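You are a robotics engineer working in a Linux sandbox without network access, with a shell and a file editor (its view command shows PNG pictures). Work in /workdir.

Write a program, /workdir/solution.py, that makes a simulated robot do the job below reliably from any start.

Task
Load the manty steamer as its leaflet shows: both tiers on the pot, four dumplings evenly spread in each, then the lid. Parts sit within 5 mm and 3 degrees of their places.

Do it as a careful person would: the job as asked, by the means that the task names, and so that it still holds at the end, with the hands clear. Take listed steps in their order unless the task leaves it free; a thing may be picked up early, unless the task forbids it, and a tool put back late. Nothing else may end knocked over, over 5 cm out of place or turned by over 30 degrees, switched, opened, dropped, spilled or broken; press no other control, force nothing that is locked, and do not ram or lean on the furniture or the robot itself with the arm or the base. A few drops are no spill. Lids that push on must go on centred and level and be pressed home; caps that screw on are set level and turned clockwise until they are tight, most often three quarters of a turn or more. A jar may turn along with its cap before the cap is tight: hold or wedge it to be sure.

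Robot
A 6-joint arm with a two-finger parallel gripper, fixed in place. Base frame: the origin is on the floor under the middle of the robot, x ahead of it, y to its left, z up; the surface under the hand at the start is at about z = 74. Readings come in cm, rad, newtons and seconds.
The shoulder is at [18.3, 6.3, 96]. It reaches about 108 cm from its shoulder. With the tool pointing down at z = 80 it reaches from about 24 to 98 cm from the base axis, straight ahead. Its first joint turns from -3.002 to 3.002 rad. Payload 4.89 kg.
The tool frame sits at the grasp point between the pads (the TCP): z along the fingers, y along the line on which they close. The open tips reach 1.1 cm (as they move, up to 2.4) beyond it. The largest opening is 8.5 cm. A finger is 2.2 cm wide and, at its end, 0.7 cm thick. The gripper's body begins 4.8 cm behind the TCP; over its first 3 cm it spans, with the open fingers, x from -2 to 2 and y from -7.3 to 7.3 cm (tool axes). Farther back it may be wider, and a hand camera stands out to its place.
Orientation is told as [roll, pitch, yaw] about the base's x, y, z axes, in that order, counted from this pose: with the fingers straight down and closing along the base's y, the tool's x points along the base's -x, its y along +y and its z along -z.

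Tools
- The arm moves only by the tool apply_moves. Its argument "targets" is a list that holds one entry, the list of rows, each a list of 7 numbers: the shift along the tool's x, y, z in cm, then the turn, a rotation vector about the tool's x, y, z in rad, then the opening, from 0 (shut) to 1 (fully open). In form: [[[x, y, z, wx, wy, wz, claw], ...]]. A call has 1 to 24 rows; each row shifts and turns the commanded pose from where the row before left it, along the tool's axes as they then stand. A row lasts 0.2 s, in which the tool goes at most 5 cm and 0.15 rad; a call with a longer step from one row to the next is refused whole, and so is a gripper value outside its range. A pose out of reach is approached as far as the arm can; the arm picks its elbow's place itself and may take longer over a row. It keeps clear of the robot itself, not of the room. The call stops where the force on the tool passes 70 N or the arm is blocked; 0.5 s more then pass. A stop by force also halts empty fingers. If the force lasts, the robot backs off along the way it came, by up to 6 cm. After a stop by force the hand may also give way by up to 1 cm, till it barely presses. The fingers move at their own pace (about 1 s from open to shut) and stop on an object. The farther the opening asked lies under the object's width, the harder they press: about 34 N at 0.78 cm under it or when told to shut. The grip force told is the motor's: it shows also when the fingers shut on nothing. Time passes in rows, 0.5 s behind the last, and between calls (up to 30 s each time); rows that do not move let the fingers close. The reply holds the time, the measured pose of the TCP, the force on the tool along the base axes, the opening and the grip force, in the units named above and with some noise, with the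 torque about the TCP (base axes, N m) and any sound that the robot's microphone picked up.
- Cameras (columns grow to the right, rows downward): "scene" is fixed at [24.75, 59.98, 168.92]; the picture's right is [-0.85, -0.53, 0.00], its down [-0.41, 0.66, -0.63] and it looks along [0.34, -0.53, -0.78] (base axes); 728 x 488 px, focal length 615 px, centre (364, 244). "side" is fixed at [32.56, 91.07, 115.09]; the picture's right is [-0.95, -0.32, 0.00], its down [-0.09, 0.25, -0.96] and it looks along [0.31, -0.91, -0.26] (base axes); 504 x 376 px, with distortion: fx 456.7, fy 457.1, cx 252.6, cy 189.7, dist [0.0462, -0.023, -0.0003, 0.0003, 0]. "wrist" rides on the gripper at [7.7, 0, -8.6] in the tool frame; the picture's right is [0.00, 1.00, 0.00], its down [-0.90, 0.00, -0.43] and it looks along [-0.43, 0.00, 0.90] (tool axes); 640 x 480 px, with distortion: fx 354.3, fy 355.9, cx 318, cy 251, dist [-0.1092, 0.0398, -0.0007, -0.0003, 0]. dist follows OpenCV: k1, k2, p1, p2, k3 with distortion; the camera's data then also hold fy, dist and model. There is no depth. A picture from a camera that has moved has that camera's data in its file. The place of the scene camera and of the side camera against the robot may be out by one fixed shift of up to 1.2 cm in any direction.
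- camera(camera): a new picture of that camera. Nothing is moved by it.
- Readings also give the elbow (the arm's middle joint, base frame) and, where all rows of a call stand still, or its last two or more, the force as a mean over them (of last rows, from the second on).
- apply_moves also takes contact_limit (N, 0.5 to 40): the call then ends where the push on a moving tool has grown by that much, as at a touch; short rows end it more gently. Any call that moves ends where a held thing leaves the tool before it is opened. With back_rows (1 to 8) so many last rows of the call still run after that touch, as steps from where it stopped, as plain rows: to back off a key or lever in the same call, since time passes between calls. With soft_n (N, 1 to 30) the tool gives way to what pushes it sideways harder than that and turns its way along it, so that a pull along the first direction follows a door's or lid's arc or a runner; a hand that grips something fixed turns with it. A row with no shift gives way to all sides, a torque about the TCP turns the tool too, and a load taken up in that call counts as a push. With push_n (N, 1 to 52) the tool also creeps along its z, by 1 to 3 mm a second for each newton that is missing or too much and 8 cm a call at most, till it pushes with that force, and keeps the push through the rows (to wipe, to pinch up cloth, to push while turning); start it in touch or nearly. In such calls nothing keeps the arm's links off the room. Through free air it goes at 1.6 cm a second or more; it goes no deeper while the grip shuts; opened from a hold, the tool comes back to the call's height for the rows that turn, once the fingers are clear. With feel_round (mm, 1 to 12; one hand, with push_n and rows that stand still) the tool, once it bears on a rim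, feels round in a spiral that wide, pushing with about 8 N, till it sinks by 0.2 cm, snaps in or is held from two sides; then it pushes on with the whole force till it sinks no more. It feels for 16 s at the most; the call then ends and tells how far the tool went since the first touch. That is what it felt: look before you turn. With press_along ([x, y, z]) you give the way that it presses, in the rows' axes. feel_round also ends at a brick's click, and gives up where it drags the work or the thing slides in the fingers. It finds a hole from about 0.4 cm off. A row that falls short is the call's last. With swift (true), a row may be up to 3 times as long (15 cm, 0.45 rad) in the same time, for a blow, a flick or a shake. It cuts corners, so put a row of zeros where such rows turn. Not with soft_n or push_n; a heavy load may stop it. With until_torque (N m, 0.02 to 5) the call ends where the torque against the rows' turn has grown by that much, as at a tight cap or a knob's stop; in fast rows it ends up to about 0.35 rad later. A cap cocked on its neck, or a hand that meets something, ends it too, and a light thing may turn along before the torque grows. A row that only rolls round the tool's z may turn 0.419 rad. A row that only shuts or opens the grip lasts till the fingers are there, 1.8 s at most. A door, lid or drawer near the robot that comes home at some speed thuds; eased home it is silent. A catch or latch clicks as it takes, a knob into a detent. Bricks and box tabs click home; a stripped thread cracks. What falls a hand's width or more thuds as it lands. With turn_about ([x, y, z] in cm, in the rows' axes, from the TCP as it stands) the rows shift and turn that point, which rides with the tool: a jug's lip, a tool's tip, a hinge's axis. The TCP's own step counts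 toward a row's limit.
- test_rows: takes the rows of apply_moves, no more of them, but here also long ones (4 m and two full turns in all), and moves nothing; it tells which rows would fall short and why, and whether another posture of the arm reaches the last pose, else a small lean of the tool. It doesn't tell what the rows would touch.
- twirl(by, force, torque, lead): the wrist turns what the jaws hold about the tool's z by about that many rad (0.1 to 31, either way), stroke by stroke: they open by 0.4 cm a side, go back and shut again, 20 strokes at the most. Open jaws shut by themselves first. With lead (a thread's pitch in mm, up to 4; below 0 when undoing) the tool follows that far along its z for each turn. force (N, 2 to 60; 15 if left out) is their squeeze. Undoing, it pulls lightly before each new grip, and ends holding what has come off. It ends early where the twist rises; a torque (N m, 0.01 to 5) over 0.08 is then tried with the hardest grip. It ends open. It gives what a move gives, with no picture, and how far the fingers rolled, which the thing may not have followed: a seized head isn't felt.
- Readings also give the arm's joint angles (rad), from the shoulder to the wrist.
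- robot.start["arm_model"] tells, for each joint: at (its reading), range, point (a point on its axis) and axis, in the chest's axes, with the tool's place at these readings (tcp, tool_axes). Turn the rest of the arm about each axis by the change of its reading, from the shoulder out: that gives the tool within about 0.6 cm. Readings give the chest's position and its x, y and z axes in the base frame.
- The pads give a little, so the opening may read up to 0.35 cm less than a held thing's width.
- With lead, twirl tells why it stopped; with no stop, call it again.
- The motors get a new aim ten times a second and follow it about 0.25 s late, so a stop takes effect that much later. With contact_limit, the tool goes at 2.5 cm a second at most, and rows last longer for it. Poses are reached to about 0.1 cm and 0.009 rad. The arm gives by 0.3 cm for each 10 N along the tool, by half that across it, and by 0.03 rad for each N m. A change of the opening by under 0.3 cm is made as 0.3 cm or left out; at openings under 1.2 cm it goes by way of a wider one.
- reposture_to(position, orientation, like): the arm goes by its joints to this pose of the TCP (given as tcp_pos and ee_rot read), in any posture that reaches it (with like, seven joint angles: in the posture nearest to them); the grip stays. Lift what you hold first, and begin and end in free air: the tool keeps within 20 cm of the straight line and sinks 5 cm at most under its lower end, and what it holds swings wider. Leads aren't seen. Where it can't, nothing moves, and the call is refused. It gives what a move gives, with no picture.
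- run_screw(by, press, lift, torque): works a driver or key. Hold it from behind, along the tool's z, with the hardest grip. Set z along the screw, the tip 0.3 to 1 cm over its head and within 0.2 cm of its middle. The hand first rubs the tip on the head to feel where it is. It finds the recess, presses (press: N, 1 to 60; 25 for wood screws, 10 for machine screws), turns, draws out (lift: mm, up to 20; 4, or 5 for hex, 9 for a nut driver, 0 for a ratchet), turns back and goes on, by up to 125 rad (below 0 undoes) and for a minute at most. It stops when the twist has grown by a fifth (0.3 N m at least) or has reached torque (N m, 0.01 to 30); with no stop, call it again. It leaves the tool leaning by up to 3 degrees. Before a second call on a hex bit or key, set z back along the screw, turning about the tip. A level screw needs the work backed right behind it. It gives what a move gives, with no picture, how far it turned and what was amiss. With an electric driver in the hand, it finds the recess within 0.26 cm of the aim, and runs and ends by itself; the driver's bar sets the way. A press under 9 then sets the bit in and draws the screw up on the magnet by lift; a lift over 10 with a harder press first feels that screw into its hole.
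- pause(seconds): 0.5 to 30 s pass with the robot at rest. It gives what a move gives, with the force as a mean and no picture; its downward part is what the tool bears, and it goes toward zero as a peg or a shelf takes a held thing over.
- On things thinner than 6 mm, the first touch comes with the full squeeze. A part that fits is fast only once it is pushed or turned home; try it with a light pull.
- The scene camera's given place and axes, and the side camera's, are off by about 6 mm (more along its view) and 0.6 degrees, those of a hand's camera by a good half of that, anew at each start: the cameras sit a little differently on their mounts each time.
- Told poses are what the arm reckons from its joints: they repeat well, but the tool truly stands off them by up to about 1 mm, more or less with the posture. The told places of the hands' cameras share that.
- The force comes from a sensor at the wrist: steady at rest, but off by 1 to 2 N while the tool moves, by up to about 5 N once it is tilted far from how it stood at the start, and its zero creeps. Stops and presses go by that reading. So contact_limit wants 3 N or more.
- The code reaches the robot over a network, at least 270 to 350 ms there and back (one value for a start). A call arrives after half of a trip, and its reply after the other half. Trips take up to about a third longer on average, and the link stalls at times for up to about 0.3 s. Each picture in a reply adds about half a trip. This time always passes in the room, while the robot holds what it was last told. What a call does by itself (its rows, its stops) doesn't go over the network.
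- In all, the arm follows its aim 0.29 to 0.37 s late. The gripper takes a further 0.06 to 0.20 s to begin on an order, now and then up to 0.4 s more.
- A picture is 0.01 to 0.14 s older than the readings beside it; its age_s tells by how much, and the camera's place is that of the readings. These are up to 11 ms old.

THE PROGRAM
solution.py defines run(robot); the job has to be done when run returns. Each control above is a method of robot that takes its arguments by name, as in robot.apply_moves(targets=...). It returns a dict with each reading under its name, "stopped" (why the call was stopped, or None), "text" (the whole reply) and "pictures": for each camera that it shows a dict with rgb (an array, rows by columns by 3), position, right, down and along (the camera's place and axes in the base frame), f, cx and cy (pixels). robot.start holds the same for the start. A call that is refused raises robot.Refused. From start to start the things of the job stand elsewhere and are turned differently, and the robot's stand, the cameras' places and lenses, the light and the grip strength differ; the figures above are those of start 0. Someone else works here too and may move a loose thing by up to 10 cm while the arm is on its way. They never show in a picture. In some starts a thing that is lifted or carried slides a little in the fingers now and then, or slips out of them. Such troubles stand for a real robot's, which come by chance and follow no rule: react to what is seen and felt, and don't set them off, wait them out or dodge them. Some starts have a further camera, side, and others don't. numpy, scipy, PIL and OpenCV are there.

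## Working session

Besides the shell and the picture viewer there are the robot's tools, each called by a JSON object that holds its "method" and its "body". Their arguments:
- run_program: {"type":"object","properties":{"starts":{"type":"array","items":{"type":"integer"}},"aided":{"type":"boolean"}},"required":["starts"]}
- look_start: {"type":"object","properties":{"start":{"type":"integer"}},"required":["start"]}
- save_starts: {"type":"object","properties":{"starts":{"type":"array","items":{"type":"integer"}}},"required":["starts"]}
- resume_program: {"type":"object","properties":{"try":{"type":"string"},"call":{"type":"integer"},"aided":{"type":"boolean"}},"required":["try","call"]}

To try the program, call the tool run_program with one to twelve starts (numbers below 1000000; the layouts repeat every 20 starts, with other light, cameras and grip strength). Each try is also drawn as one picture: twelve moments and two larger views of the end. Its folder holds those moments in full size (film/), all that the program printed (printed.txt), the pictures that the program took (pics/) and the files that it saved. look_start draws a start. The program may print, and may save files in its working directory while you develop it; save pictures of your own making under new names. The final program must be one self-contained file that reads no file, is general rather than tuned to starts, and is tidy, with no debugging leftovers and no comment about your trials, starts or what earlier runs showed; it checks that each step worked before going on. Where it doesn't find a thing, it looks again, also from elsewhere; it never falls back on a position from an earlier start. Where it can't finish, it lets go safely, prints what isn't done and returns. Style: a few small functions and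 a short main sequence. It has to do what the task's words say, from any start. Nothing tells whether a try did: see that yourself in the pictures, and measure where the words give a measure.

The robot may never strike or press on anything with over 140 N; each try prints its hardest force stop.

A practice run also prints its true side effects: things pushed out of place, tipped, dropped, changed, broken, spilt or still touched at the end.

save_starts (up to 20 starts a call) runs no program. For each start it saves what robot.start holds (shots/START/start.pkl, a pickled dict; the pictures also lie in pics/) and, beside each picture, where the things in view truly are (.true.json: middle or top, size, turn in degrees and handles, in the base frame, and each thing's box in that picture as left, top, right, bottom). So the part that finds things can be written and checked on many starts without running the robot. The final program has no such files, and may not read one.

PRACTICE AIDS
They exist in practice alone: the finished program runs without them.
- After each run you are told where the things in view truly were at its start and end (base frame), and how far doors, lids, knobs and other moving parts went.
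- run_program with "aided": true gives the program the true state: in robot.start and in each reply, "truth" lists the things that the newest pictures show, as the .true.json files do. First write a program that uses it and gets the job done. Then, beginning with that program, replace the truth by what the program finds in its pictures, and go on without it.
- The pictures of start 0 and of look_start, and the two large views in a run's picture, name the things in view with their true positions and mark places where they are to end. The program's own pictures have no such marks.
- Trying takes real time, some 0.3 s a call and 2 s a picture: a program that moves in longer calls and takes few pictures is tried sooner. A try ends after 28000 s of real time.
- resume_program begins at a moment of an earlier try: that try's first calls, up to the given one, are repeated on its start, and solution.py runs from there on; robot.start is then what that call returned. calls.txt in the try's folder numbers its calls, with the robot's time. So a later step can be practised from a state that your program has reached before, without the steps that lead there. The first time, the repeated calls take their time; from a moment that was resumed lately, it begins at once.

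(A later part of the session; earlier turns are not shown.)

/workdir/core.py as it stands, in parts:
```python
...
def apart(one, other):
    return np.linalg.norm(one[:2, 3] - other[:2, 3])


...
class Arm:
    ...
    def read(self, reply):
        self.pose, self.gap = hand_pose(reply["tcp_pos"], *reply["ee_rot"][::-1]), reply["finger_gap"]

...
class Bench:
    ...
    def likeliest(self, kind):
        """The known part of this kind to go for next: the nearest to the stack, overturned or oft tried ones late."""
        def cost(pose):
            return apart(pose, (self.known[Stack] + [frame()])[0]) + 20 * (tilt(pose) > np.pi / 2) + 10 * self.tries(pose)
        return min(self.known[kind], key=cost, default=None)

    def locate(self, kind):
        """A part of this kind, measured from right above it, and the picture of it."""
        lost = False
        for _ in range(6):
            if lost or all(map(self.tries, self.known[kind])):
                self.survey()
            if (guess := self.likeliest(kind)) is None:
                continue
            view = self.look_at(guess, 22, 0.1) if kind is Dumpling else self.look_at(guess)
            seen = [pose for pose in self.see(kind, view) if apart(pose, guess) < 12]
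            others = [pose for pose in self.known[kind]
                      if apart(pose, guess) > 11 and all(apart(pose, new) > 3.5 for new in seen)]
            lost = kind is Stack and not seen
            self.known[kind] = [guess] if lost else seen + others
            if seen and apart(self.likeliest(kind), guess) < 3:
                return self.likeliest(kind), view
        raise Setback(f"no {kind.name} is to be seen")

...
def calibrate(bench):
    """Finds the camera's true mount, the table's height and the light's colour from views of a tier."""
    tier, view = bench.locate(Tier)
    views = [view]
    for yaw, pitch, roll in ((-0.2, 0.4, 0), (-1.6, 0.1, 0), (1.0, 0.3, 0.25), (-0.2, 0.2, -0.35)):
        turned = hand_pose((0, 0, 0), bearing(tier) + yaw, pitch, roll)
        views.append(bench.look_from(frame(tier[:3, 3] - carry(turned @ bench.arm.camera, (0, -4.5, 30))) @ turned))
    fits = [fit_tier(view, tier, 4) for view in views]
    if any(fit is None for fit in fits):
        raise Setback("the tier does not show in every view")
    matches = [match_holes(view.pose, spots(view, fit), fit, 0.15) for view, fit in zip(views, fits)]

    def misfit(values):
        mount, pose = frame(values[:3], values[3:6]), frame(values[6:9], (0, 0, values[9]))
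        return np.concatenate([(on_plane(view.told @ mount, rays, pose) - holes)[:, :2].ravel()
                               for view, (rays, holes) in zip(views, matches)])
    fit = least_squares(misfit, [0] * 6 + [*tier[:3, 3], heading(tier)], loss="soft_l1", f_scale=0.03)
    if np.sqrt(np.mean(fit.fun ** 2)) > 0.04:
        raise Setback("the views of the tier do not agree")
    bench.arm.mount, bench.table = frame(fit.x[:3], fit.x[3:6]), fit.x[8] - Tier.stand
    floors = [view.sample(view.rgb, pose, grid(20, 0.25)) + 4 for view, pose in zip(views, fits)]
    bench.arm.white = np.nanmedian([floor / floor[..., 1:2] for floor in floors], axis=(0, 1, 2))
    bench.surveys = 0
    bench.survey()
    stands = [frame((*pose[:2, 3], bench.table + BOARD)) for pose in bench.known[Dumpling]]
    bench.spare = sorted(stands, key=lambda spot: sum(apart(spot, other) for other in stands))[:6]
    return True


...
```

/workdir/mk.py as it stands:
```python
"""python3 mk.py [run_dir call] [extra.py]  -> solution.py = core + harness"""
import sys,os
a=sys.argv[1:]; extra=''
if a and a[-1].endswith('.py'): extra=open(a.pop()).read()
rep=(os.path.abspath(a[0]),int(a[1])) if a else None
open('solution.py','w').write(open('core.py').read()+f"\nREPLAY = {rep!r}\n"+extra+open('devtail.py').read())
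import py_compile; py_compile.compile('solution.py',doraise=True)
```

{"method": "run_program", "body": {"starts": [66,67,72,73,74,75]}}

```text
start 66: the program ran to its end; ended at 758 s after 349 calls; force stops 0; side effects: none; picture: runs/026_start66/film.png
truly, at the start (base frame, cm): steamer pot middle [47.7, -18.9, 78.2], turned -89.0 degrees; steamer tier middle [36.8, 7.5, 76.8], turned -88.0 degrees; frozen dumpling middle [39.6, -37.4, 76.9], turned 90.0 degrees; frozen dumpling middle [42.3, -44.5, 76.9], turned 165.0 degrees; frozen dumpling middle [39.6, -52.2, 76.9], turned -176.0 degrees; frozen dumpling middle [35.8, -62.4, 76.9], turned 25.0 degrees; steamer tier middle [60.0, 9.8, 76.8], turned -88.0 degrees; frozen dumpling middle [32.2, -34.1, 76.9], turned 84.0 degrees; frozen dumpling middle [31.1, -43.4, 76.9], turned 131.0 degrees; frozen dumpling middle [28.5, -52.8, 76.9], turned 87.0 degrees; frozen dumpling middle [25.8, -61.7, 76.2], turned 8.0 degrees; steamer lid middle [61.7, -50.1, 76.9], turned -113.0 degrees; dumpling board middle [35.7, -48.5, 74.6], turned -90.0 degrees
truly, at the end (base frame, cm): steamer pot middle [47.7, -18.9, 78.2], turned -89.0 degrees; steamer tier middle [47.7, -18.8, 84.3], turned -89.0 degrees; frozen dumpling middle [50.9, -15.5, 88.2], turned 10.0 degrees; frozen dumpling middle [44.4, -15.6, 83.6], turned -43.0 degrees; frozen dumpling middle [51.0, -15.5, 83.6], turned -66.0 degrees; frozen dumpling middle [44.4, -22.2, 83.6], turned 155.0 degrees; steamer tier middle [47.6, -18.7, 88.9], turned -89.0 degrees; frozen dumpling middle [50.9, -22.1, 88.2], turned 94.0 degrees; frozen dumpling middle [44.3, -15.5, 88.2], turned 161.0 degrees; frozen dumpling middle [51.0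, -22.1, 83.6], turned 117.0 degrees; frozen dumpling middle [44.3, -22.2, 88.2], turned 60.0 degrees; steamer lid middle [47.6, -18.7, 93.6], turned -82.0 degrees
truly, parts that move: light switch rocker turns from -7 (shut) to 7 (open) degrees: 7 at the start, 7 to 7 on the way, 7 at the end
[6] INJECT mean 142 from 116 blur 0.01
[30] Setback: the tier is no longer where it was.
   tipped near [44.39, -15.62, 92.8]
[65] Setback: it has slipped out of the fingers.
   tipped near [44.36, -15.56, 92.73]
[106] Setback: it has slipped out of the fingers.
   tipped near [44.37, -15.54, 92.77]
[138] Setback: it has slipped out of the fingers.

start 67: the program ran to its end; ended at 550 s after 245 calls; force stops 0; side effects: none; picture: runs/026_start67/film.png
truly, at the start (base frame, cm): steamer pot middle [69.0, -18.1, 78.2], turned -18.0 degrees; steamer tier middle [52.4, 8.6, 76.8], turned -89.0 degrees; frozen dumpling middle [57.7, -38.0, 76.9], turned 159.0 degrees; frozen dumpling middle [59.3, -45.3, 76.3], turned -87.0 degrees; frozen dumpling middle [53.3, -52.1, 76.9], turned -178.0 degrees; frozen dumpling middle [54.7, -62.8, 76.9], turned 80.0 degrees; steamer tier middle [73.0, 7.5, 76.8], turned -90.0 degrees; frozen dumpling middle [45.0, -34.0, 76.9], turned 19.0 degrees; frozen dumpling middle [44.2, -42.3, 76.9], turned -73.0 degrees; frozen dumpling middle [45.5, -51.9, 76.9], turned 10.0 degrees; frozen dumpling middle [46.4, -64.7, 76.3], turned -96.0 degrees; steamer lid middle [73.5, -51.7, 76.9], turned -4.0 degrees; checked towel middle [56.9, 32.2, 76.0], its own corners [[53.9, 39.1, 74.1], [66.3, 34.1, 74.1], [68.5, 24.7, 74.1], [46.6, 30.2, 74.2]], 22% lying open; steamer leaflet middle [94.5, 8.1, 88.3], turned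 -87.0 degrees
truly, at the end (base frame, cm): steamer pot middle [69.0, -18.1, 78.2], turned -18.0 degrees; steamer tier middle [52.4, 8.6, 76.8], turned -89.0 degrees; frozen dumpling middle [68.6, -16.6, 83.5], turned -25.0 degrees; frozen dumpling middle [59.3, -45.3, 76.3], turned -87.0 degrees; frozen dumpling middle [53.3, -52.1, 76.9], turned -178.0 degrees; frozen dumpling middle [54.7, -62.8, 76.9], turned 80.0 degrees; steamer tier middle [69.1, -18.2, 84.3], turned -18.0 degrees; frozen dumpling middle [45.0, -34.0, 76.9], turned 19.0 degrees; frozen dumpling middle [44.2, -42.3, 76.9], turned -73.0 degrees; frozen dumpling middle [45.5, -51.9, 76.9], turned 10.0 degrees; frozen dumpling middle [46.4, -64.7, 76.3], turned -96.0 degrees; steamer lid middle [73.5, -51.7, 76.9], turned -4.0 degrees; steamer leaflet middle [94.5, 8.1, 88.3], turned -87.0 degrees; bun box leaflet middle [101.4, -36.0, 88.3], turned -90.0 degrees
[6] INJECT mean 154 from 97 blur 0.9
   tipped near [73.28, -16.08, 92.73]
[66] Setback: it has slipped out of the fingers.
[88] Setback: there is no spot to put the dumpling down.
[113] Setback: there is no spot to put the dumpling down.
[138] Setback: there is no spot to put the dumpling down.
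[163] Setback: there is no spot to put the dumpling down.
[188] Setback: there is no spot to put the dumpling down.
[213] Setback: there is no spot to put the dumpling down.
[238] Setback: there is no spot to put the dumpling down.
[242] Not done: 1 of 2 tiers are on, the top one with 0 of 4 dumplings, and the lid is not.

start 72: the program ran to its end; ended at 1130 s after 522 calls; force stops 0; side effects: none; picture: runs/026_start72/film.png
truly, at the start (base frame, cm): steamer pot middle [53.0, -23.7, 78.2], turned -93.0 degrees; steamer tier middle [42.6, 3.8, 76.8], turned -92.0 degrees; frozen dumpling middle [44.6, -42.4, 76.9], turned 90.0 degrees; frozen dumpling middle [46.6, -48.5, 76.9], turned -173.0 degrees; frozen dumpling middle [44.6, -57.2, 76.9], turned -176.0 degrees; frozen dumpling middle [50.3, -64.4, 76.3], turned 138.0 degrees; steamer tier middle [65.8, 3.7, 76.8], turned -81.0 degrees; frozen dumpling middle [34.7, -37.1, 76.3], turned -162.0 degrees; frozen dumpling middle [34.5, -46.1, 76.9], turned 147.0 degrees; frozen dumpling middle [36.8, -57.2, 76.9], turned 12.0 degrees; frozen dumpling middle [36.8, -64.6, 76.9], turned 59.0 degrees; steamer lid middle [61.8, -48.5, 76.9], turned 100.0 degrees; dumpling board middle [40.7, -53.5, 74.6], turned -90.0 degrees
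truly, at the end (base frame, cm): steamer pot middle [53.0, -23.7, 78.2], turned -93.0 degrees; steamer tier middle [53.2, -23.7, 84.3], turned -93.0 degrees; frozen dumpling middle [50.0, -20.2, 83.6], turned 100.0 degrees; frozen dumpling middle [56.7, -20.7, 83.6], turned -112.0 degrees; frozen dumpling middle [50.0, -20.1, 88.2], turned -83.0 degrees; frozen dumpling middle [56.6, -20.5, 88.2], turned -24.0 degrees; steamer tier middle [53.2, -23.7, 88.9], turned -93.0 degrees; frozen dumpling middle [56.2, -27.2, 88.2], turned -139.0 degrees; frozen dumpling middle [49.5, -26.8, 83.6], turned 81.0 degrees; frozen dumpling middle [56.2, -27.2, 83.6], turned 92.0 degrees; frozen dumpling middle [49.7, -26.7, 88.2], turned -155.0 degrees; steamer lid middle [53.1, -23.7, 93.6], turned 127.0 degrees
truly, parts that move: light switch rocker turns from -7 (shut) to 7 (open) degrees: 7 at the start, 7 to 7 on the way, 7 at the end; pink bun box left inner wall turns from 90 (shut) to 0 (open) degrees: 0 at the start, 0 to 0 on the way, 0 at the end; pink bun box left outer wall turns from 90 (shut) to 0 (open) degrees: 0 at the start, 0 to 0 on the way, 0 at the end; pink bun box front wall turns from 90 (shut) to 0 (open) degrees: 0 at the start, 0 to 0 on the way, 0 at the end
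[6] INJECT mean 145 from 106 blur 0.9
[68] Setback: the fingers have missed the dumpling.
   tipped near [56.26, -27.24, 92.81]
[116] Setback: it has slipped out of the fingers.
   tipped near [56.49, -20.74, 97.43]
[210] Setback: it has slipped out of the fingers.
[227] Setback: it has slipped out of the fingers.
   tipped near [49.44, -26.72, 97.42]
[383] Setback: it has slipped out of the fingers.

start 73: the program ran to its end; ended at 807 s after 322 calls; force stops 0; side effects: none; picture: runs/026_start73/film.png
truly, at the start (base frame, cm): steamer pot middle [64.7, -13.4, 78.2], turned 2.0 degrees; steamer tier middle [46.4, 13.7, 76.8], turned -93.0 degrees; frozen dumpling middle [49.6, -32.4, 76.9], turned 90.0 degrees; frozen dumpling middle [49.6, -39.8, 76.9], turned 137.0 degrees; frozen dumpling middle [49.6, -47.2, 76.9], turned -176.0 degrees; frozen dumpling middle [50.5, -58.0, 76.9], turned 34.0 degrees; steamer tier middle [67.9, 12.6, 76.8], turned -88.0 degrees; frozen dumpling middle [36.4, -32.2, 76.3], turned 129.0 degrees; frozen dumpling middle [41.8, -39.8, 76.9], turned -35.0 degrees; frozen dumpling middle [39.6, -47.9, 76.9], turned 160.0 degrees; frozen dumpling middle [39.6, -56.9, 76.9], turned -155.0 degrees; steamer lid middle [66.5, -39.1, 76.9], turned -178.0 degrees; dumpling board middle [45.7, -43.5, 74.6], turned -90.0 degrees
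truly, at the end (base frame, cm): steamer pot middle [64.7, -13.4, 78.2], turned 2.0 degrees; steamer tier middle [46.4, 13.7, 76.8], turned -93.0 degrees; frozen dumpling middle [68.1, -10.1, 83.5], turned -179.0 degrees; frozen dumpling middle [49.6, -39.8, 76.9], turned 137.0 degrees; frozen dumpling middle [49.6, -47.2, 76.9], turned -176.0 degrees; frozen dumpling middle [50.5, -58.0, 76.9], turned 34.0 degrees; steamer tier middle [64.8, -13.4, 84.3], turned 3.0 degrees; frozen dumpling middle [36.4, -32.2, 76.3], turned 129.0 degrees; frozen dumpling middle [41.8, -39.8, 76.9], turned -35.0 degrees; frozen dumpling middle [39.6, -47.9, 76.9], turned 160.0 degrees; frozen dumpling middle [39.6, -56.9, 76.9], turned -155.0 degrees; steamer lid middle [66.5, -39.1, 76.9], turned -178.0 degrees; steamer leaflet middle [89.0, 14.5, 88.3], turned -84.0 degrees; bun box leaflet middle [96.4, -31.0, 88.3], turned -90.0 degrees
truly, parts that move: pink bun box left inner wall turns from 90 (shut) to 0 (open) degrees: 0 at the start, 0 to 0 on the way, 0 at the end; pink bun box left wall top turns from 90 (shut) to 0 (open) degrees: 0 at the start, 0 to 0 on the way, 0 at the end
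[6] INJECT mean 159 from 113 blur 0.01
   tipped near [67.99, -9.84, 92.74]
[64] Setback: it has slipped out of the fingers.
[85] Setback: the fingers were stopped on the way to the dumpling.
   tipped near [67.71, -10.05, 92.83]
[103] Setback: it has slipped out of the fingers.
[144] Setback: there is no spot to put the dumpling down.
[168] Setback: there is no spot to put the dumpling down.
[192] Setback: there is no spot to put the dumpling down.
[216] Setback: there is no spot to put the dumpling down.
[240] Setback: there is no spot to put the dumpling down.
[264] Setback: there is no spot to put the dumpling down.
[288] Setback: there is no spot to put the dumpling down.
[312] Setback: there is no spot to put the dumpling down.
[316] Not done: 1 of 2 tiers are on, the top one with 0 of 4 dumplings, and the lid is not.

start 74: the program ran to its end; ended at 976 s after 446 calls; force stops 0; side effects: none; picture: runs/026_start74/film.png
truly, at the start (base frame, cm): steamer pot middle [50.7, -14.0, 78.2], turned -91.0 degrees; steamer tier middle [35.2, 14.0, 76.8], turned -88.0 degrees; frozen dumpling middle [40.6, -30.6, 76.9], turned -172.0 degrees; frozen dumpling middle [39.6, -39.8, 76.9], turned 137.0 degrees; frozen dumpling middle [39.6, -47.2, 76.9], turned -176.0 degrees; frozen dumpling middle [41.0, -60.2, 76.3], turned 43.0 degrees; steamer tier middle [58.2, 14.2, 76.8], turned -94.0 degrees; frozen dumpling middle [28.4, -26.9, 76.2], turned 25.0 degrees; frozen dumpling middle [31.8, -39.8, 76.9], turned -35.0 degrees; frozen dumpling middle [28.3, -47.1, 76.9], turned 71.0 degrees; frozen dumpling middle [30.6, -57.9, 76.9], turned 149.0 degrees; steamer lid middle [60.1, -43.6, 76.9], turned -50.0 degrees; dumpling board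 middle [35.7, -43.5, 74.6], turned -90.0 degrees
truly, at the end (base frame, cm): steamer pot middle [50.7, -14.0, 78.2], turned -91.0 degrees; steamer tier middle [50.7, -13.9, 88.9], turned -91.0 degrees; frozen dumpling middle [54.1, -17.4, 83.6], turned -172.0 degrees; frozen dumpling middle [47.4, -10.6, 88.2], turned 33.0 degrees; frozen dumpling middle [54.0, -10.7, 88.2], turned 156.0 degrees; frozen dumpling middle [54.0, -10.7, 83.6], turned 3.0 degrees; steamer tier middle [50.7, -14.0, 84.3], turned -91.0 degrees; frozen dumpling middle [47.3, -17.2, 88.2], turned 165.0 degrees; frozen dumpling middle [47.5, -17.2, 83.6], turned -44.0 degrees; frozen dumpling middle [47.5, -10.7, 83.6], turned 101.0 degrees; frozen dumpling middle [53.9, -17.3, 88.2], turned 179.0 degrees; steamer lid middle [50.6, -14.0, 93.6], turned -20.0 degrees
truly, parts that move: light switch rocker turns from -7 (shut) to 7 (open) degrees: 7 at the start, 7 to 7 on the way, 7 at the end; pink bun box right front ear turns from 90 (shut) to 0 (open) degrees: -0 at the start, -0 to -0 on the way, -0 at the end; pink bun box right wall top turns from 90 (shut) to 0 (open) degrees: 0 at the start, 0 to 0 on the way, 0 at the end; pink bun box right outer wall turns from 90 (shut) to 0 (open) degrees: 0 at the start, 0 to 0 on the way, 0 at the end; pink bun box front wall turns from 90 (shut) to 0 (open) degrees: 0 at the start, 0 to 0 on the way, 0 at the end
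[6] INJECT mean 157 from 113 blur 0.01
   tipped near [47.22, -17.32, 92.83]
[70] Setback: it has slipped out of the fingers.
[122] Setback: the dumpling is no longer where it was.
   tipped near [54.01, -10.77, 92.57]
[151] Setback: it has slipped out of the fingers.
   tipped near [53.93, -10.87, 92.82]
[198] Setback: it has slipped out of the fingers.

start 75: the program ran to its end; ended at 783 s after 393 calls; force stops 0; side effects: none; picture: runs/026_start75/film.png
truly, at the start (base frame, cm): steamer pot middle [52.9, -24.3, 78.2], turned -91.0 degrees; steamer tier middle [41.9, 3.0, 76.8], turned -81.0 degrees; frozen dumpling middle [46.3, -41.5, 76.9], turned 139.0 degrees; frozen dumpling middle [44.6, -49.8, 76.9], turned 137.0 degrees; frozen dumpling middle [44.6, -57.2, 76.9], turned -176.0 degrees; frozen dumpling middle [48.0, -64.4, 76.9], turned -36.0 degrees; steamer tier middle [69.1, 3.7, 76.8], turned -85.0 degrees; frozen dumpling middle [37.3, -38.6, 76.9], turned -39.0 degrees; frozen dumpling middle [36.8, -49.8, 76.9], turned -35.0 degrees; frozen dumpling middle [36.8, -57.2, 76.9], turned 12.0 degrees; frozen dumpling middle [32.9, -69.7, 76.3], turned 143.0 degrees; steamer lid middle [65.3, -50.2, 76.9], turned 17.0 degrees
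truly, at the end (base frame, cm): steamer pot middle [52.9, -24.3, 78.2], turned -91.0 degrees; steamer tier middle [53.0, -24.3, 84.3], turned -90.0 degrees; frozen dumpling middle [49.6, -21.2, 83.6], turned -62.0 degrees; frozen dumpling middle [56.2, -21.0, 83.6], turned -133.0 degrees; frozen dumpling middle [49.5, -27.5, 83.6], turned 96.0 degrees; frozen dumpling middle [56.2, -21.2, 88.2], turned 84.0 degrees; steamer tier middle [53.0, -24.5, 88.9], turned -91.0 degrees; frozen dumpling middle [56.2, -27.8, 88.2], turned -19.0 degrees; frozen dumpling middle [56.1, -27.6, 83.6], turned -110.0 degrees; frozen dumpling middle [49.6, -21.1, 88.2], turned 42.0 degrees; frozen dumpling middle [49.5, -27.8, 88.2], turned 113.0 degrees; steamer lid middle [52.9, -24.5, 93.6], turned 47.0 degrees
truly, parts that move: light switch rocker turns from -7 (shut) to 7 (open) degrees: 7 at the start, 7 to 7 on the way, 7 at the end
[6] INJECT mean 153 from 145 blur 0.9
[50] Setback: the dumpling is no longer where it was.
[65] Setback: no dumpling is to be seen.
[80] Setback: no dumpling is to be seen.
[95] Setback: no dumpling is to be seen.
   tipped near [49.57, -20.93, 92.7]
[118] Setback: it has slipped out of the fingers.
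   tipped near [49.57, -27.67, 92.8]
[180] Setback: it has slipped out of the fingers.
   tipped near [49.37, -27.51, 92.65]
[224] Setback: it has slipped out of the fingers.
```

```bash
cd /workdir && awk '$1>=60 && $1<=118 || /^   #/' runs/026_start67/log.txt | sed -n 1,90p | cut -c1-210
```

```text
   # INJECT mean 154 from 97 blur 0.90
   # in hand [-0.02 -0.09 -0.  ] [-0.14 -0.4   0.8 ]
   # rest True [ 0.11 -0.05 -0.06  0.01]
   # cover [ 0.11  0.05 -0.06 -0.01 -0.13] [ 0.05 -0.06 -0.13]
60 fill>pick_dumpling>pick n=7 t=115.5 p=[57.6, -38.1, 84.29] r=[  0.1   0.1 -49.9] gap=6.01 F=[-0.6, 0.4, 0.1] M=[-0.04, -0.07, 0.02]
61 fill>pick_dumpling>pick>look
   # refit [ 0.03  0.03 -0.17] [0.9  0.86] 0.00
62 fill>pick_dumpling>pick>take n=4 t=119.7 p=[57.59, -38.08, 77.7] r=[  0.1   0.  -49.9] gap=6.01 F=[-0.8, 0.3, 0.4] M=[-0.03, -0.13, 0.01]
63 fill>pick_dumpling>pick>take>grip n=1 t=122.0 p=[57.59, -38.08, 77.7] r=[  0.1   0.  -49.9] gap=4.6 F=[-0.7, 0.3, 0.6] M=[-0.02, -0.09, 0.01]
64 fill>put_dumpling>dumpling_hand>choose>reaches
65 fill>put_dumpling>bring n=21 t=127.5 p=[73.23, -16.1, 89.72] r=[ 0.1  0.  29.7] gap=4.6 F=[-0.6, -0.1, -0.3] M=[0.05, -0.08, 0.03]
66 fill>put_dumpling>lower n=2 t=136.5 p=[71.06, -17.35, 94.42] r=[-0.1  0.1 29.7] gap=0.0 F=[-0.3, 0.1, -0.1] M=[0.0, -0.06, 0.02]
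   # Setback: it has slipped out of the fingers.
67 withdraw n=4 t=138.2 p=[71.1, -17.38, 103.98] r=[ 0.1  0.3 29.7] gap=0.0 F=[-0.9, 0.5, -0.3] M=[-0.05, -0.13, 0.0]
68 locate>look_at n=9 t=141.0 p=[70.8, -18.61, 105.36] r=[ -0.1  -0.2 -14.7] gap=0.0 F=[0.1, 0.3, -0.9] M=[-0.02, 0.0, 0.0]
69 locate>look_at>look
70 fill>size_up>look_at n=17 t=147.0 p=[68.87, -19.05, 95.02] r=[ 0.1 -0.2 90.2] gap=0.0 F=[-0.7, 0.5, -0.1] M=[-0.05, -0.09, 0.01]
71 fill>size_up>look_at>look
72 fill>size_up>look_at n=19 t=152.3 p=[66.02, -14.02, 94.88] r=[ -0.1  -0.3 -29.8] gap=0.0 F=[-0.5, -0.3, -0.1] M=[0.07, -0.07, 0.02]
73 fill>size_up>look_at>look
74 fill>size_up>look_at n=19 t=157.6 p=[71.74, -14.17, 94.82] r=[  -0.4    0.1 -150.4] gap=0.0 F=[-0.8, 0.3, -0.2] M=[-0.04, -0.12, -0.01]
75 fill>size_up>look_at>look
   # size_up [131.45   0.05  -0.75  -0.66  68.86 -16.42  83.49   0.88   0.63   0.6    0.61]
   # fill 3.10/131
76 fill>pick_dumpling>size_up>look_at n=24 t=164.2 p=[69.38, -18.41, 94.86] r=[-0.2 -0.2 33.7] gap=0.0 F=[0.1, 0.7, -0.3] M=[-0.08, 0.01, 0.02]
77 fill>pick_dumpling>size_up>look_at n=9 t=167.0 p=[68.83, -19.69, 94.84] r=[-0.1  0.1 89.5] gap=0.0 F=[-0.1, 0.3, -0.3] M=[-0.01, 0.0, -0.02]
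78 fill>pick_dumpling>size_up>look_at>look
79 fill>pick_dumpling>size_up>look_at n=18 t=172.1 p=[65.96, -14.66, 94.86] r=[  0.2  -0.3 -30.7] gap=0.0 F=[-0.3, 0.0, -0.4] M=[0.03, -0.07, 0.01]
80 fill>pick_dumpling>size_up>look_at>look
81 fill>pick_dumpling>size_up>look_at n=19 t=177.4 p=[71.73, -14.89, 94.83] r=[  -0.4   -0.1 -150.9] gap=0.0 F=[-0.7, 0.2, -0.2] M=[0.0, -0.1, -0.01]
82 fill>pick_dumpling>size_up>look_at>look
   # size_up [132.4    0.05  -0.74  -0.67  68.88 -16.43  83.46   0.86   0.52   0.65   0.61]
83 fill>pick_dumpling>dumpling_grasp>choose>reaches
84 fill>pick_dumpling>pick>drawn_in>reaches
85 fill>pick_dumpling>pick n=17 t=184.3 p=[69.64, -20.94, 89.88] r=[  0.3  39.7 -79.8] gap=6.01 F=[-0.4, -1.1, -0.5] M=[0.07, -0.01, -0.03]
86 fill>pick_dumpling>pick>look
   # refit [-0.06 -0.01  0.24] [0.89 0.7 ] 132.40
87 fill>pick_dumpling>pick>take n=4 t=188.3 p=[68.88, -16.76, 85.11] r=[ -0.3  40.  -80.2] gap=6.01 F=[0.1, -1.1, -1.2] M=[0.16, 0.03, 0.02]
88 fill>pick_dumpling>pick>take>grip n=1 t=190.1 p=[68.87, -16.79, 85.13] r=[  0.   40.5 -80.1] gap=4.47 F=[-0.3, -0.9, -0.9] M=[0.15, -0.04, -0.07]
   # Setback: there is no spot to put the dumpling down.
89 withdraw n=5 t=191.4 p=[68.86, -16.8, 85.13] r=[  0.   40.3 -80.1] gap=4.47 F=[-0.5, -1.4, -0.5] M=[0.14, -0.03, -0.06] STOP: row 1: the force on the tool changed by
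90 withdraw>grip n=1 t=192.9 p=[68.86, -16.8, 85.13] r=[  0.   40.3 -80. ] gap=6.51 F=[-0.3, -0.9, -1.0] M=[0.12, -0.02, -0.06]
91 withdraw n=6 t=195.2 p=[68.86, -16.79, 104.08] r=[  0.   40.3 -80. ] gap=6.51 F=[-0.4, -1.1, -1.5] M=[0.18, -0.01, -0.05]
92 locate>look_at>drawn_in>reaches
93 locate>look_at n=17 t=199.9 p=[70.81, -18.66, 105.29] r=[ -0.3   0.1 -14.9] gap=6.51 F=[-0.6, 0.5, 0.0] M=[-0.04, -0.08, 0.01]
94 locate>look_at>look
95 fill>size_up>look_at n=17 t=205.4 p=[68.71, -19.86, 94.85] r=[ 0.  -0.4 89.4] gap=6.51 F=[-0.7, 0.6, 0.1] M=[-0.06, -0.08, 0.0]
96 fill>size_up>look_at>look
97 fill>size_up>look_at n=19 t=210.6 p=[65.87, -14.74, 94.88] r=[ -0.3  -0.4 -30.4] gap=6.51 F=[0.0, 0.3, -0.4] M=[-0.02, -0.02, 0.0]
98 fill>size_up>look_at>look
99 fill>size_up>look_at n=19 t=215.9 p=[71.6, -14.99, 94.86] r=[  -0.2   -0.1 -151.2] gap=6.51 F=[-0.6, 0.7, -0.5] M=[-0.1, -0.09, 0.0]
100 fill>size_up>look_at>look
   # size_up [146.46   0.08  -0.55  -0.83  68.77 -16.48  83.37   0.87   0.8    0.9    0.82]
   # fill 3.07/146
101 fill>pick_dumpling>size_up>look_at n=24 t=222.5 p=[69.45, -18.58, 94.88] r=[ 0.1 -0.2 27.7] gap=6.51 F=[-0.2, 0.8, -0.4] M=[-0.07, -0.04, 0.01]
102 fill>pick_dumpling>size_up>look_at n=10 t=225.4 p=[68.67, -19.77, 94.83] r=[-0.1 -0.4 89.7] gap=6.51 F=[0.4, 1.4, -0.4] M=[-0.17, 0.07, 0.01]
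103 fill>pick_dumpling>size_up>look_at>look
104 fill>pick_dumpling>size_up>look_at n=19 t=230.7 p=[65.97, -14.71, 94.82] r=[ -0.1  -0.1 -30.8] gap=6.51 F=[-0.1, 0.7, -0.3] M=[-0.08, -0.02, -0.01]
105 fill>pick_dumpling>size_up>look_at>look
106 fill>pick_dumpling>size_up>look_at n=19 t=236.0 p=[71.65, -14.89, 94.77] r=[   0.2    0.2 -150.9] gap=6.51 F=[-0.2, 0.5, 0.2] M=[-0.07, -0.03, -0.01]
107 fill>pick_dumpling>size_up>look_at>look
   # size_up [146.54   0.08  -0.55  -0.83  68.77 -16.47  83.37   0.85   0.8    0.86   0.8 ]
108 fill>pick_dumpling>dumpling_grasp>choose>reaches
109 fill>pick_dumpling>pick>drawn_in>reaches
110 fill>pick_dumpling>pick n=17 t=242.1 p=[69.44, -21.08, 89.81] r=[  0.1  40.2 -79.9] gap=6.01 F=[-0.4, -0.7, -0.6] M=[0.06, -0.03, -0.01]
111 fill>pick_dumpling>pick>look
   # refit [ 0.03 -0.02 -0.22] [0.92 0.82] 146.54
112 fill>pick_dumpling>pick>take n=4 t=246.3 p=[68.85, -16.97, 84.7] r=[  0.1  40.2 -80. ] gap=6.01 F=[-0.2, -0.9, -0.7] M=[0.1, -0.02, -0.02]
113 fill>pick_dumpling>pick>take>grip n=1 t=248.7 p=[68.84, -17.0, 84.7] r=[  0.1  40.2 -80. ] gap=4.47 F=[-0.1, -1.1, -0.6] M=[0.13, 0.01, -0.02]
   # Setback: there is no spot to put the dumpling down.
114 withdraw n=5 t=250.0 p=[68.83, -17.01, 84.7] r=[  0.1  40.2 -80. ] gap=4.47 F=[-0.1, -1.3, -0.5] M=[0.12, 0.01, -0.02] STOP: row 1: the force on the tool changed by
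115 withdraw>grip n=1 t=251.5 p=[68.83, -17.01, 84.7] r=[  0.1  40.2 -80. ] gap=6.49 F=[-0.1, -1.2, -1.0] M=[0.15, 0.02, -0.02]
116 withdraw n=6 t=253.7 p=[68.94, -16.91, 103.99] r=[  0.1  40.1 -79.9] gap=6.49 F=[-0.3, -0.5, -1.3] M=[0.12, 0.0, -0.03]
117 locate>look_at>drawn_in>reaches
118 locate>look_at n=17 t=258.5 p=[70.75, -18.71, 105.36] r=[ -0.1   0.1 -14.7] gap=6.49 F=[-0.2, 0.6, -0.6] M=[-0.06, -0.03, 0.01]
   # size_up [145.91   0.09  -0.55  -0.83  68.74 -16.49  83.36   0.87   0.77   0.89   0.79]
   # fill 3.06/146
   # size_up [146.47   0.09  -0.55  -0.83  68.74 -16.49  83.35   0.87   0.79   0.89   0.79]
   # refit [ 0.02 -0.   -0.24] [0.91 0.85] 146.47
   # Setback: there is no spot to put the dumpling down.
   # size_up [146.6    0.1   -0.54  -0.83  68.71 -16.53  83.37   0.87   0.83   0.9    0.79]
   # fill 3.07/147
   # size_up [146.06   0.1   -0.55  -0.83  68.69 -16.52  83.36   0.87   0.78   0.91   0.81]
   # refit [ 0.03 -0.02 -0.21] [0.91 0.83] 146.06
   # Setback: there is no spot to put the dumpling down.
   # size_up [146.8    0.12  -0.53  -0.84  68.64 -16.57  83.39   0.87   0.8    0.88   0.8 ]
   # fill 3.06/147
   # size_up [145.88   0.12  -0.55  -0.83  68.64 -16.57  83.39   0.87   0.79   0.9    0.82]
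   # refit [ 0.03 -0.02 -0.22] [0.92 0.82] 145.88
   # Setback: there is no spot to put the dumpling down.
```

```bash
cd /workdir && awk '/^100 /{f=1} /^150 /{f=0} f' runs/026_start73/log.txt | cut -c1-210; echo; awk '/^40 /{f=1} /^112 /{f=0} f' runs/026_start75/log.txt | cut -c1-150
```

```text
100 fill>put_dumpling>dumpling_hand>choose>reaches
101 fill>put_dumpling>bring n=24 t=253.8 p=[68.0, -9.2, 91.69] r=[-0.4  8.   4.5] gap=4.6 F=[1.3, -0.2, -1.4] M=[-0.01, 0.21, 0.0]
102 fill>put_dumpling>bring n=10 t=256.8 p=[67.87, -9.83, 89.87] r=[-0.3 -5.1 50. ] gap=4.6 F=[-0.1, -0.5, -1.1] M=[0.06, -0.02, 0.01]
103 fill>put_dumpling>lower n=2 t=266.1 p=[65.99, -12.08, 94.26] r=[-0.4 -5.  50.2] gap=0.0 F=[0.5, 0.0, -0.4] M=[0.0, 0.05, 0.03]
   # Setback: it has slipped out of the fingers.
104 withdraw n=4 t=267.9 p=[66.01, -12.1, 103.97] r=[-0.4 -5.  50.2] gap=0.0 F=[0.4, -0.3, -1.6] M=[0.05, 0.05, 0.01]
105 locate>look_at n=12 t=271.3 p=[66.68, -13.63, 105.36] r=[  0.    0.  -11.5] gap=0.0 F=[0.0, 0.7, -1.0] M=[-0.12, 0.01, 0.02]
106 locate>look_at>look
107 fill>size_up>look_at n=17 t=277.1 p=[69.0, -11.73, 95.15] r=[ 0.2  0.1 96.3] gap=0.0 F=[0.7, 0.4, -0.9] M=[-0.06, 0.09, 0.04]
108 fill>size_up>look_at>look
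109 fill>size_up>look_at n=19 t=282.5 p=[65.54, -7.04, 95.13] r=[  0.1   0.2 -24.3] gap=0.0 F=[0.8, 0.5, -0.8] M=[-0.07, 0.11, 0.0]
110 fill>size_up>look_at>look
111 fill>size_up>look_at n=19 t=287.9 p=[71.33, -6.63, 95.17] r=[  -0.1   -0.1 -144.5] gap=0.0 F=[-0.1, 0.1, -1.5] M=[-0.04, -0.02, 0.02]
112 fill>size_up>look_at>look
   # size_up [46.88 -0.62 -0.39  0.68 68.43 -8.68 84.2   0.84  0.61  0.67  0.29]
   # fill 1.40/47
113 fill>pick_dumpling>dumpling_grasp>choose>reaches
114 fill>pick_dumpling>pick n=11 t=293.2 p=[65.06, -12.78, 89.42] r=[   0.3   44.8 -130.2] gap=6.04 F=[-0.9, -3.3, -0.9] M=[0.39, -0.15, 0.16]
115 fill>pick_dumpling>pick>look
   # refit [-0.09 -0.03  0.25] [0.84 0.77] 46.88
116 fill>pick_dumpling>pick>take n=4 t=297.3 p=[67.99, -9.23, 85.1] r=[   0.2   44.7 -129.7] gap=6.04 F=[-1.1, -3.0, -0.6] M=[0.34, -0.14, 0.12]
117 fill>pick_dumpling>pick>take>grip n=1 t=299.7 p=[67.98, -9.25, 85.12] r=[   0.3   44.8 -129.7] gap=4.63 F=[-1.0, -2.7, 2.1] M=[0.37, -0.12, 0.13]
118 fill>put_dumpling>dumpling_hand>choose>reaches
119 fill>put_dumpling>bring n=24 t=305.9 p=[68.37, -9.34, 91.64] r=[-0.1 12.  -9.9] gap=4.63 F=[1.1, -0.9, -1.9] M=[0.12, 0.19, -0.01]
120 fill>put_dumpling>bring n=13 t=309.5 p=[67.92, -9.82, 89.89] r=[ 0.4 -4.9 50.2] gap=4.63 F=[0.3, -0.7, -1.0] M=[0.08, 0.05, 0.03]
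121 fill>put_dumpling>lower n=2 t=312.0 p=[67.9, -9.86, 86.31] r=[ 0.  -5.  49.8] gap=4.63 F=[0.1, -0.3, -1.1] M=[0.02, 0.01, 0.02]
122 fill>put_dumpling>lower n=19 t=313.8 p=[67.9, -9.86, 85.77] r=[ 0.  -5.  49.8] gap=4.63 F=[1.8, -0.2, 0.4] M=[0.01, 0.2, 0.04] STOP: row 5: the force on the tool changed by
123 fill>put_dumpling>leave>grip n=1 t=315.4 p=[67.9, -9.86, 85.77] r=[ 0.  -5.  49.8] gap=6.04 F=[1.3, -0.4, -0.1] M=[0.04, 0.17, 0.03]
124 fill>put_dumpling>leave n=3 t=317.0 p=[67.58, -10.26, 90.71] r=[ 0.  -5.  49.8] gap=6.04 F=[0.2, 0.0, -1.3] M=[-0.01, -0.01, -0.01]
125 locate>look_at n=12 t=320.4 p=[66.68, -13.64, 105.39] r=[  0.   -0.1 -11.5] gap=6.04 F=[0.4, 0.5, -0.7] M=[-0.08, 0.05, 0.01]
126 locate>look_at>look
127 fill>size_up>look_at n=17 t=326.0 p=[68.52, -13.57, 94.68] r=[ 0.1  0.  94.3] gap=6.04 F=[0.9, 0.4, -0.4] M=[-0.07, 0.13, 0.01]
128 fill>size_up>look_at>look
129 fill>size_up>look_at n=18 t=331.3 p=[65.25, -8.86, 94.88] r=[  0.1   0.  -25.6] gap=6.04 F=[0.6, -0.2, -0.6] M=[0.01, 0.07, 0.0]
130 fill>size_up>look_at>look
131 fill>size_up>look_at n=19 t=336.7 p=[70.96, -8.55, 94.67] r=[  -0.2   -0.3 -146.2] gap=6.04 F=[0.4, -0.7, -0.9] M=[0.06, 0.04, 0.01]
132 fill>size_up>look_at>look
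   # size_up [141.06  -0.1    0.62  -0.78  68.25 -10.36  83.51   0.91   0.87   0.81   0.76]
   # fill 0.54/141
133 fill>pick_dumpling>size_up>look_at n=24 t=343.4 p=[69.04, -12.36, 94.97] r=[-0.1  0.3 32.2] gap=6.04 F=[0.9, 0.0, -0.7] M=[-0.02, 0.13, 0.01]
134 fill>pick_dumpling>size_up>look_at n=10 t=346.5 p=[68.37, -13.66, 95.08] r=[-0.1  0.3 94. ] gap=6.04 F=[-0.2, 0.1, -0.6] M=[-0.03, -0.04, 0.01]
135 fill>pick_dumpling>size_up>look_at>look
136 fill>pick_dumpling>size_up>look_at n=19 t=351.8 p=[65.21, -8.86, 94.93] r=[ -0.1   0.2 -25.7] gap=6.04 F=[0.4, -0.4, -0.8] M=[0.02, 0.04, 0.02]
137 fill>pick_dumpling>size_up>look_at>look
138 fill>pick_dumpling>size_up>look_at n=19 t=357.1 p=[70.92, -8.61, 94.88] r=[  -0.2    0.  -146.2] gap=6.04 F=[0.4, -0.1, -1.3] M=[-0.02, 0.05, 0.02]
139 fill>pick_dumpling>size_up>look_at>look
   # size_up [141.05  -0.11   0.62  -0.78  68.26 -10.35  83.51   0.91   0.83   0.8    0.77]
140 fill>pick_dumpling>dumpling_grasp>choose>reaches
141 fill>pick_dumpling>pick n=12 t=362.1 p=[62.63, -11.73, 89.61] r=[   0.6   44.6 -169.4] gap=6.04 F=[-1.6, -1.9, -0.3] M=[0.2, -0.19, 0.19]
142 fill>pick_dumpling>pick>look
   # refit [ 0.04  0.03 -0.28] [0.9  0.91] 141.05
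143 fill>pick_dumpling>pick>take n=4 t=366.5 p=[67.41, -10.83, 84.63] r=[   0.4   44.8 -169.8] gap=6.04 F=[-1.8, -0.4, -0.4] M=[0.06, -0.23, 0.03]
144 fill>pick_dumpling>pick>take>grip n=1 t=368.3 p=[67.4, -10.82, 84.63] r=[   0.4   44.8 -169.8] gap=4.04 F=[-2.0, -0.7, -0.1] M=[0.09, -0.24, 0.05]
   # Setback: there is no spot to put the dumpling down.
145 withdraw n=5 t=369.7 p=[67.39, -10.82, 84.63] r=[   0.4   44.8 -169.8] gap=4.04 F=[-2.0, -1.2, 0.6] M=[0.11, -0.22, 0.08] STOP: row 1: the force on the tool changed by
146 withdraw>grip n=1 t=371.3 p=[67.39, -10.82, 84.63] r=[   0.4   44.8 -169.8] gap=6.08 F=[-1.9, -1.2, -0.3] M=[0.12, -0.22, 0.09]
147 withdraw n=6 t=373.5 p=[67.36, -10.9, 104.05] r=[   0.4   44.8 -169.8] gap=6.08 F=[-1.1, -1.5, -0.5] M=[0.18, -0.17, 0.12]
148 locate>look_at n=24 t=379.3 p=[66.83, -13.42, 105.11] r=[  0.2   5.2 -29.8] gap=6.08 F=[0.4, -0.2, -1.4] M=[0.01, 0.05, 0.02]
149 locate>look_at n=5 t=381.4 p=[66.74, -13.71, 105.27] r=[  0.2  -0.1 -11.9] gap=6.08 F=[0.8, 0.1, -0.3] M=[-0.04, 0.1, 0.01]

40 fetch_cover>move_cover>put_cover>leave>grip n=1 t=83.2 p=[57.98, -17.14, 86.48] r=[ -0.7  -0.1 -37. ] gap=2.49 F=[0.4, -0.8, 0.0] M=[0.11, 0.05, 0.
41 fetch_cover>move_cover>put_cover>leave n=3 t=84.7 p=[58.04, -17.1, 91.4] r=[ -0.7  -0.1 -37. ] gap=2.49 F=[-0.7, -0.6, -0.9] M=[0.07, -0.1, -0.01]
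42 check_cover>look_at n=7 t=87.0 p=[53.68, -24.7, 104.21] r=[  0.3   0.2 -25. ] gap=2.49 F=[0.5, 0.0, 0.3] M=[0.0, 0.08, 0.0]
43 check_cover>look_at>look
   # cover [ 0.11 -0.04  0.04 -0.02  0.02] [-0.04  0.04  0.02]
44 locate>look_at n=4 t=89.6 p=[54.34, -25.01, 105.35] r=[ -0.1  -0.1 -24.4] gap=2.49 F=[0.3, -1.0, -0.1] M=[0.12, 0.05, 0.0]
45 locate>look_at>look
46 fill>locate>look_at n=9 t=93.6 p=[49.95, -45.51, 91.37] r=[ -0.1   0.2 -42.1] gap=2.49 F=[-0.4, -0.4, 0.0] M=[0.06, -0.06, 0.0]
47 fill>locate>look_at>look
48 fill>pick_dumpling>dumpling_grasp>choose>reaches
49 fill>pick_dumpling>pick n=14 t=99.8 p=[46.2, -41.4, 84.35] r=[ 0.  -0.1 30.1] gap=5.99 F=[0.1, -0.6, 0.7] M=[0.07, 0.01, 0.0]
50 fill>pick_dumpling>pick>look
   # refit [-0.01  0.   -0.02] [0.95 0.17] 0.00
   # Setback: the dumpling is no longer where it was.
51 withdraw n=6 t=102.5 p=[46.19, -41.32, 103.96] r=[ 0.  -0.1 30.1] gap=5.99 F=[0.1, -0.1, -1.1] M=[0.0, 0.01, 0.0]
52 locate>look_at n=10 t=105.4 p=[54.46, -25.02, 105.43] r=[  0.    0.3 -24.9] gap=5.99 F=[0.0, -0.5, 0.1] M=[0.06, 0.01, -0.01]
53 locate>look_at>look
54 fill>locate>look_at n=11 t=109.6 p=[48.18, -53.88, 91.42] r=[  0.1  -0.2 -47.8] gap=5.99 F=[0.5, -0.3, -0.5] M=[0.03, 0.07, -0.01]
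55 fill>locate>look_at>look
56 fill>locate>look_at n=5 t=112.8 p=[48.1, -47.61, 91.38] r=[ -0.1   0.3 -44.9] gap=5.99 F=[0.2, -0.2, 0.1] M=[0.03, 0.02, -0.01]
57 fill>locate>look_at>look
58 fill>locate>look_at n=5 t=115.9 p=[48.25, -53.75, 91.31] r=[ -0.3  -0.1 -48.4] gap=5.99 F=[-0.5, -0.1, 0.1] M=[0.02, -0.06, 0.01]
59 fill>locate>look_at>look
60 fill>locate>look_at n=5 t=119.2 p=[47.98, -47.62, 91.47] r=[  0.3   0.1 -44.7] gap=5.99 F=[0.3, -0.5, -0.3] M=[0.06, 0.03, 0.0]
61 fill>locate>look_at>look
62 fill>locate>look_at n=5 t=122.3 p=[48.21, -53.83, 91.39] r=[ -0.3   0.2 -47.7] gap=5.99 F=[0.0, -0.3, 0.3] M=[0.03, 0.02, 0.0]
63 fill>locate>look_at>look
64 fill>locate>look_at n=5 t=125.6 p=[48.03, -47.66, 91.39] r=[  0.2   0.  -45. ] gap=5.99 F=[-0.2, -0.6, -0.4] M=[0.08, -0.05, -0.01]
65 fill>locate>look_at>look
   # Setback: no dumpling is to be seen.
66 withdraw n=4 t=128.6 p=[48.11, -47.57, 104.07] r=[  0.2   0.  -45. ] gap=5.99 F=[-0.5, -0.6, -0.2] M=[0.09, -0.08, -0.02]
67 locate>look_at n=9 t=131.3 p=[54.3, -25.0, 105.28] r=[ -0.1   0.2 -24.7] gap=5.99 F=[0.3, -1.0, 0.1] M=[0.13, 0.02, -0.01]
68 locate>look_at>look
69 fill>locate>look_at n=11 t=135.9 p=[48.19, -53.85, 91.34] r=[  0.3  -0.2 -48.2] gap=5.99 F=[0.1, -0.4, -0.4] M=[0.05, 0.02, -0.01]
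70 fill>locate>look_at>look
71 fill>locate>look_at n=5 t=139.0 p=[48.11, -47.62, 91.4] r=[ -0.2  -0.1 -44.7] gap=5.99 F=[0.1, -1.0, -0.6] M=[0.14, 0.01, 0.0]
72 fill>locate>look_at>look
73 fill>locate>look_at n=5 t=141.8 p=[48.16, -53.72, 91.35] r=[  0.    0.3 -47.9] gap=5.99 F=[-0.2, -0.1, 0.0] M=[0.01, -0.03, 0.0]
74 fill>locate>look_at>look
75 fill>locate>look_at n=5 t=144.9 p=[48.06, -47.65, 91.37] r=[  0.    0.2 -44.7] gap=5.99 F=[0.3, -1.3, -0.2] M=[0.18, 0.04, -0.01]
76 fill>locate>look_at>look
77 fill>locate>look_at n=5 t=148.2 p=[48.15, -53.77, 91.4] r=[ -0.1  -0.1 -48.2] gap=5.99 F=[-0.3, -0.9, -0.2] M=[0.11, -0.04, -0.01]
78 fill>locate>look_at>look
79 fill>locate>look_at n=5 t=151.2 p=[48.11, -47.63, 91.42] r=[  0.1   0.3 -44.7] gap=5.99 F=[-0.1, -1.3, 0.2] M=[0.19, -0.02, -0.01]
80 fill>locate>look_at>look
   # Setback: no dumpling is to be seen.
81 withdraw n=4 t=154.2 p=[48.09, -47.58, 104.01] r=[  0.    0.1 -44.8] gap=5.99 F=[0.1, -0.2, -0.4] M=[0.02, 0.02, -0.02]
82 locate>look_at n=9 t=156.9 p=[54.29, -25.05, 105.45] r=[  0.   -0.1 -24.9] gap=5.99 F=[-0.3, -1.0, -0.2] M=[0.12, -0.04, -0.01]
83 locate>look_at>look
84 fill>locate>look_at n=11 t=161.5 p=[48.34, -53.81, 91.29] r=[  0.    0.2 -47.9] gap=5.99 F=[-0.3, -0.2, 0.2] M=[0.02, -0.04, -0.01]
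85 fill>locate>look_at>look
86 fill>locate>look_at n=5 t=164.7 p=[48.07, -47.58, 91.4] r=[  0.    0.  -44.7] gap=5.99 F=[-0.4, -0.5, 0.2] M=[0.07, -0.07, -0.01]
87 fill>locate>look_at>look
88 fill>locate>look_at n=5 t=167.6 p=[48.18, -53.73, 91.33] r=[  0.    0.  -47.9] gap=5.99 F=[-0.1, -0.1, 0.0] M=[0.01, -0.02, -0.01]
89 fill>locate>look_at>look
90 fill>locate>look_at n=5 t=171.2 p=[48.03, -47.68, 91.46] r=[  0.    0.  -45.2] gap=5.99 F=[-0.3, -0.2, -0.1] M=[0.01, -0.05, -0.02]
91 fill>locate>look_at>look
92 fill>locate>look_at n=5 t=174.1 p=[48.21, -53.73, 91.32] r=[  0.    0.1 -47.7] gap=5.99 F=[0.4, -0.3, -0.2] M=[0.05, 0.05, -0.01]
93 fill>locate>look_at>look
94 fill>locate>look_at n=5 t=177.3 p=[48.05, -47.63, 91.44] r=[  0.   0. -45.] gap=5.99 F=[0.7, -0.7, 0.0] M=[0.09, 0.07, -0.01]
95 fill>locate>look_at>look
   # Setback: no dumpling is to be seen.
96 withdraw n=4 t=180.3 p=[48.15, -47.62, 104.04] r=[  0.   0. -45.] gap=5.99 F=[0.3, -0.8, -0.6] M=[0.11, 0.03, 0.0]
97 locate>look_at n=9 t=183.0 p=[54.33, -25.02, 105.34] r=[  0.1   0.3 -24.8] gap=5.99 F=[-0.3, -1.7, -0.3] M=[0.23, -0.05, 0.0]
98 locate>look_at>look
99 fill>locate>look_at n=11 t=187.3 p=[48.22, -53.88, 91.51] r=[ -0.2  -0.3 -47.8] gap=5.99 F=[-0.3, -0.9, -0.3] M=[0.13, -0.04, 0.0]
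100 fill>locate>look_at>look
101 fill>locate>look_at n=5 t=190.6 p=[48.12, -47.66, 91.39] r=[  0.    0.3 -45.1] gap=5.99 F=[0.4, -0.8, -0.2] M=[0.1, 0.04, -0.01]
102 fill>locate>look_at>look
103 fill>locate>look_at n=5 t=193.4 p=[48.14, -53.73, 91.36] r=[  0.    0.1 -48.1] gap=5.99 F=[0.4, -0.1, 0.3] M=[0.03, 0.06, -0.01]
104 fill>locate>look_at>look
105 fill>locate>look_at n=5 t=196.4 p=[48.09, -47.62, 91.4] r=[  0.    0.1 -44.9] gap=5.99 F=[0.4, -1.2, -0.1] M=[0.16, 0.05, -0.01]
106 fill>locate>look_at>look
107 fill>locate>look_at n=5 t=199.4 p=[48.24, -53.8, 91.35] r=[  0.    0.2 -47.9] gap=5.99 F=[0.2, -0.3, 0.2] M=[0.02, 0.03, -0.01]
108 fill>locate>look_at>look
109 fill>locate>look_at n=5 t=202.4 p=[47.97, -47.67, 91.37] r=[ -0.2  -0.3 -44.7] gap=5.99 F=[0.2, -0.8, 0.0] M=[0.1, 0.01, -0.02]
110 fill>locate>look_at>look
111 fill>pick_dumpling>dumpling_grasp>choose>reaches
```

```bash
cd /workdir && python3 - <<'E'
s=open('core.py').read()
s=s.replace('''        for _ in range(6):
            if lost or all(map(self.tries, self.known[kind])):''','''        for looks in range(6):
            if lost or all(map(self.tries, self.known[kind])):''')
s=s.replace('''            if seen and apart(self.likeliest(kind), guess) < 3:
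                return self.likeliest(kind), view
''','''            below = [pose for pose in seen if apart(pose, guess) < 3]
            if below and (looks > 1 or below[0] is self.likeliest(kind)):
                return below[0], view
''')
s=s.replace('''    bench.spare = sorted(stands, key=lambda spot: sum(apart(spot, other) for other in stands))[:6]
''','''    stands.sort(key=lambda spot: sum(apart(spot, other) for other in list(stands)))
    bench.spare = [spot for spot in stands if apart(spot, stands[0]) < 25]
''')
s=s.replace('''    stands.sort(key=lambda spot: sum(apart(spot, other) for other in list(stands)))
''','''    stands = sorted(stands, key=lambda spot: sum(apart(spot, other) for other in stands))
''')
open('core.py','w').write(s)
E
grep -n "stands" core.py; python3 mk.py inj_t.py
```

```text
746:    stands = [frame((*pose[:2, 3], bench.table + BOARD)) for pose in bench.known[Dumpling]]
747:    stands = sorted(stands, key=lambda spot: sum(apart(spot, other) for other in stands))
748:    bench.spare = [spot for spot in stands if apart(spot, stands[0]) < 25]
880:    """The pose of the hand that stands the held dumpling most nearly upright on a free spot, or None."""
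```

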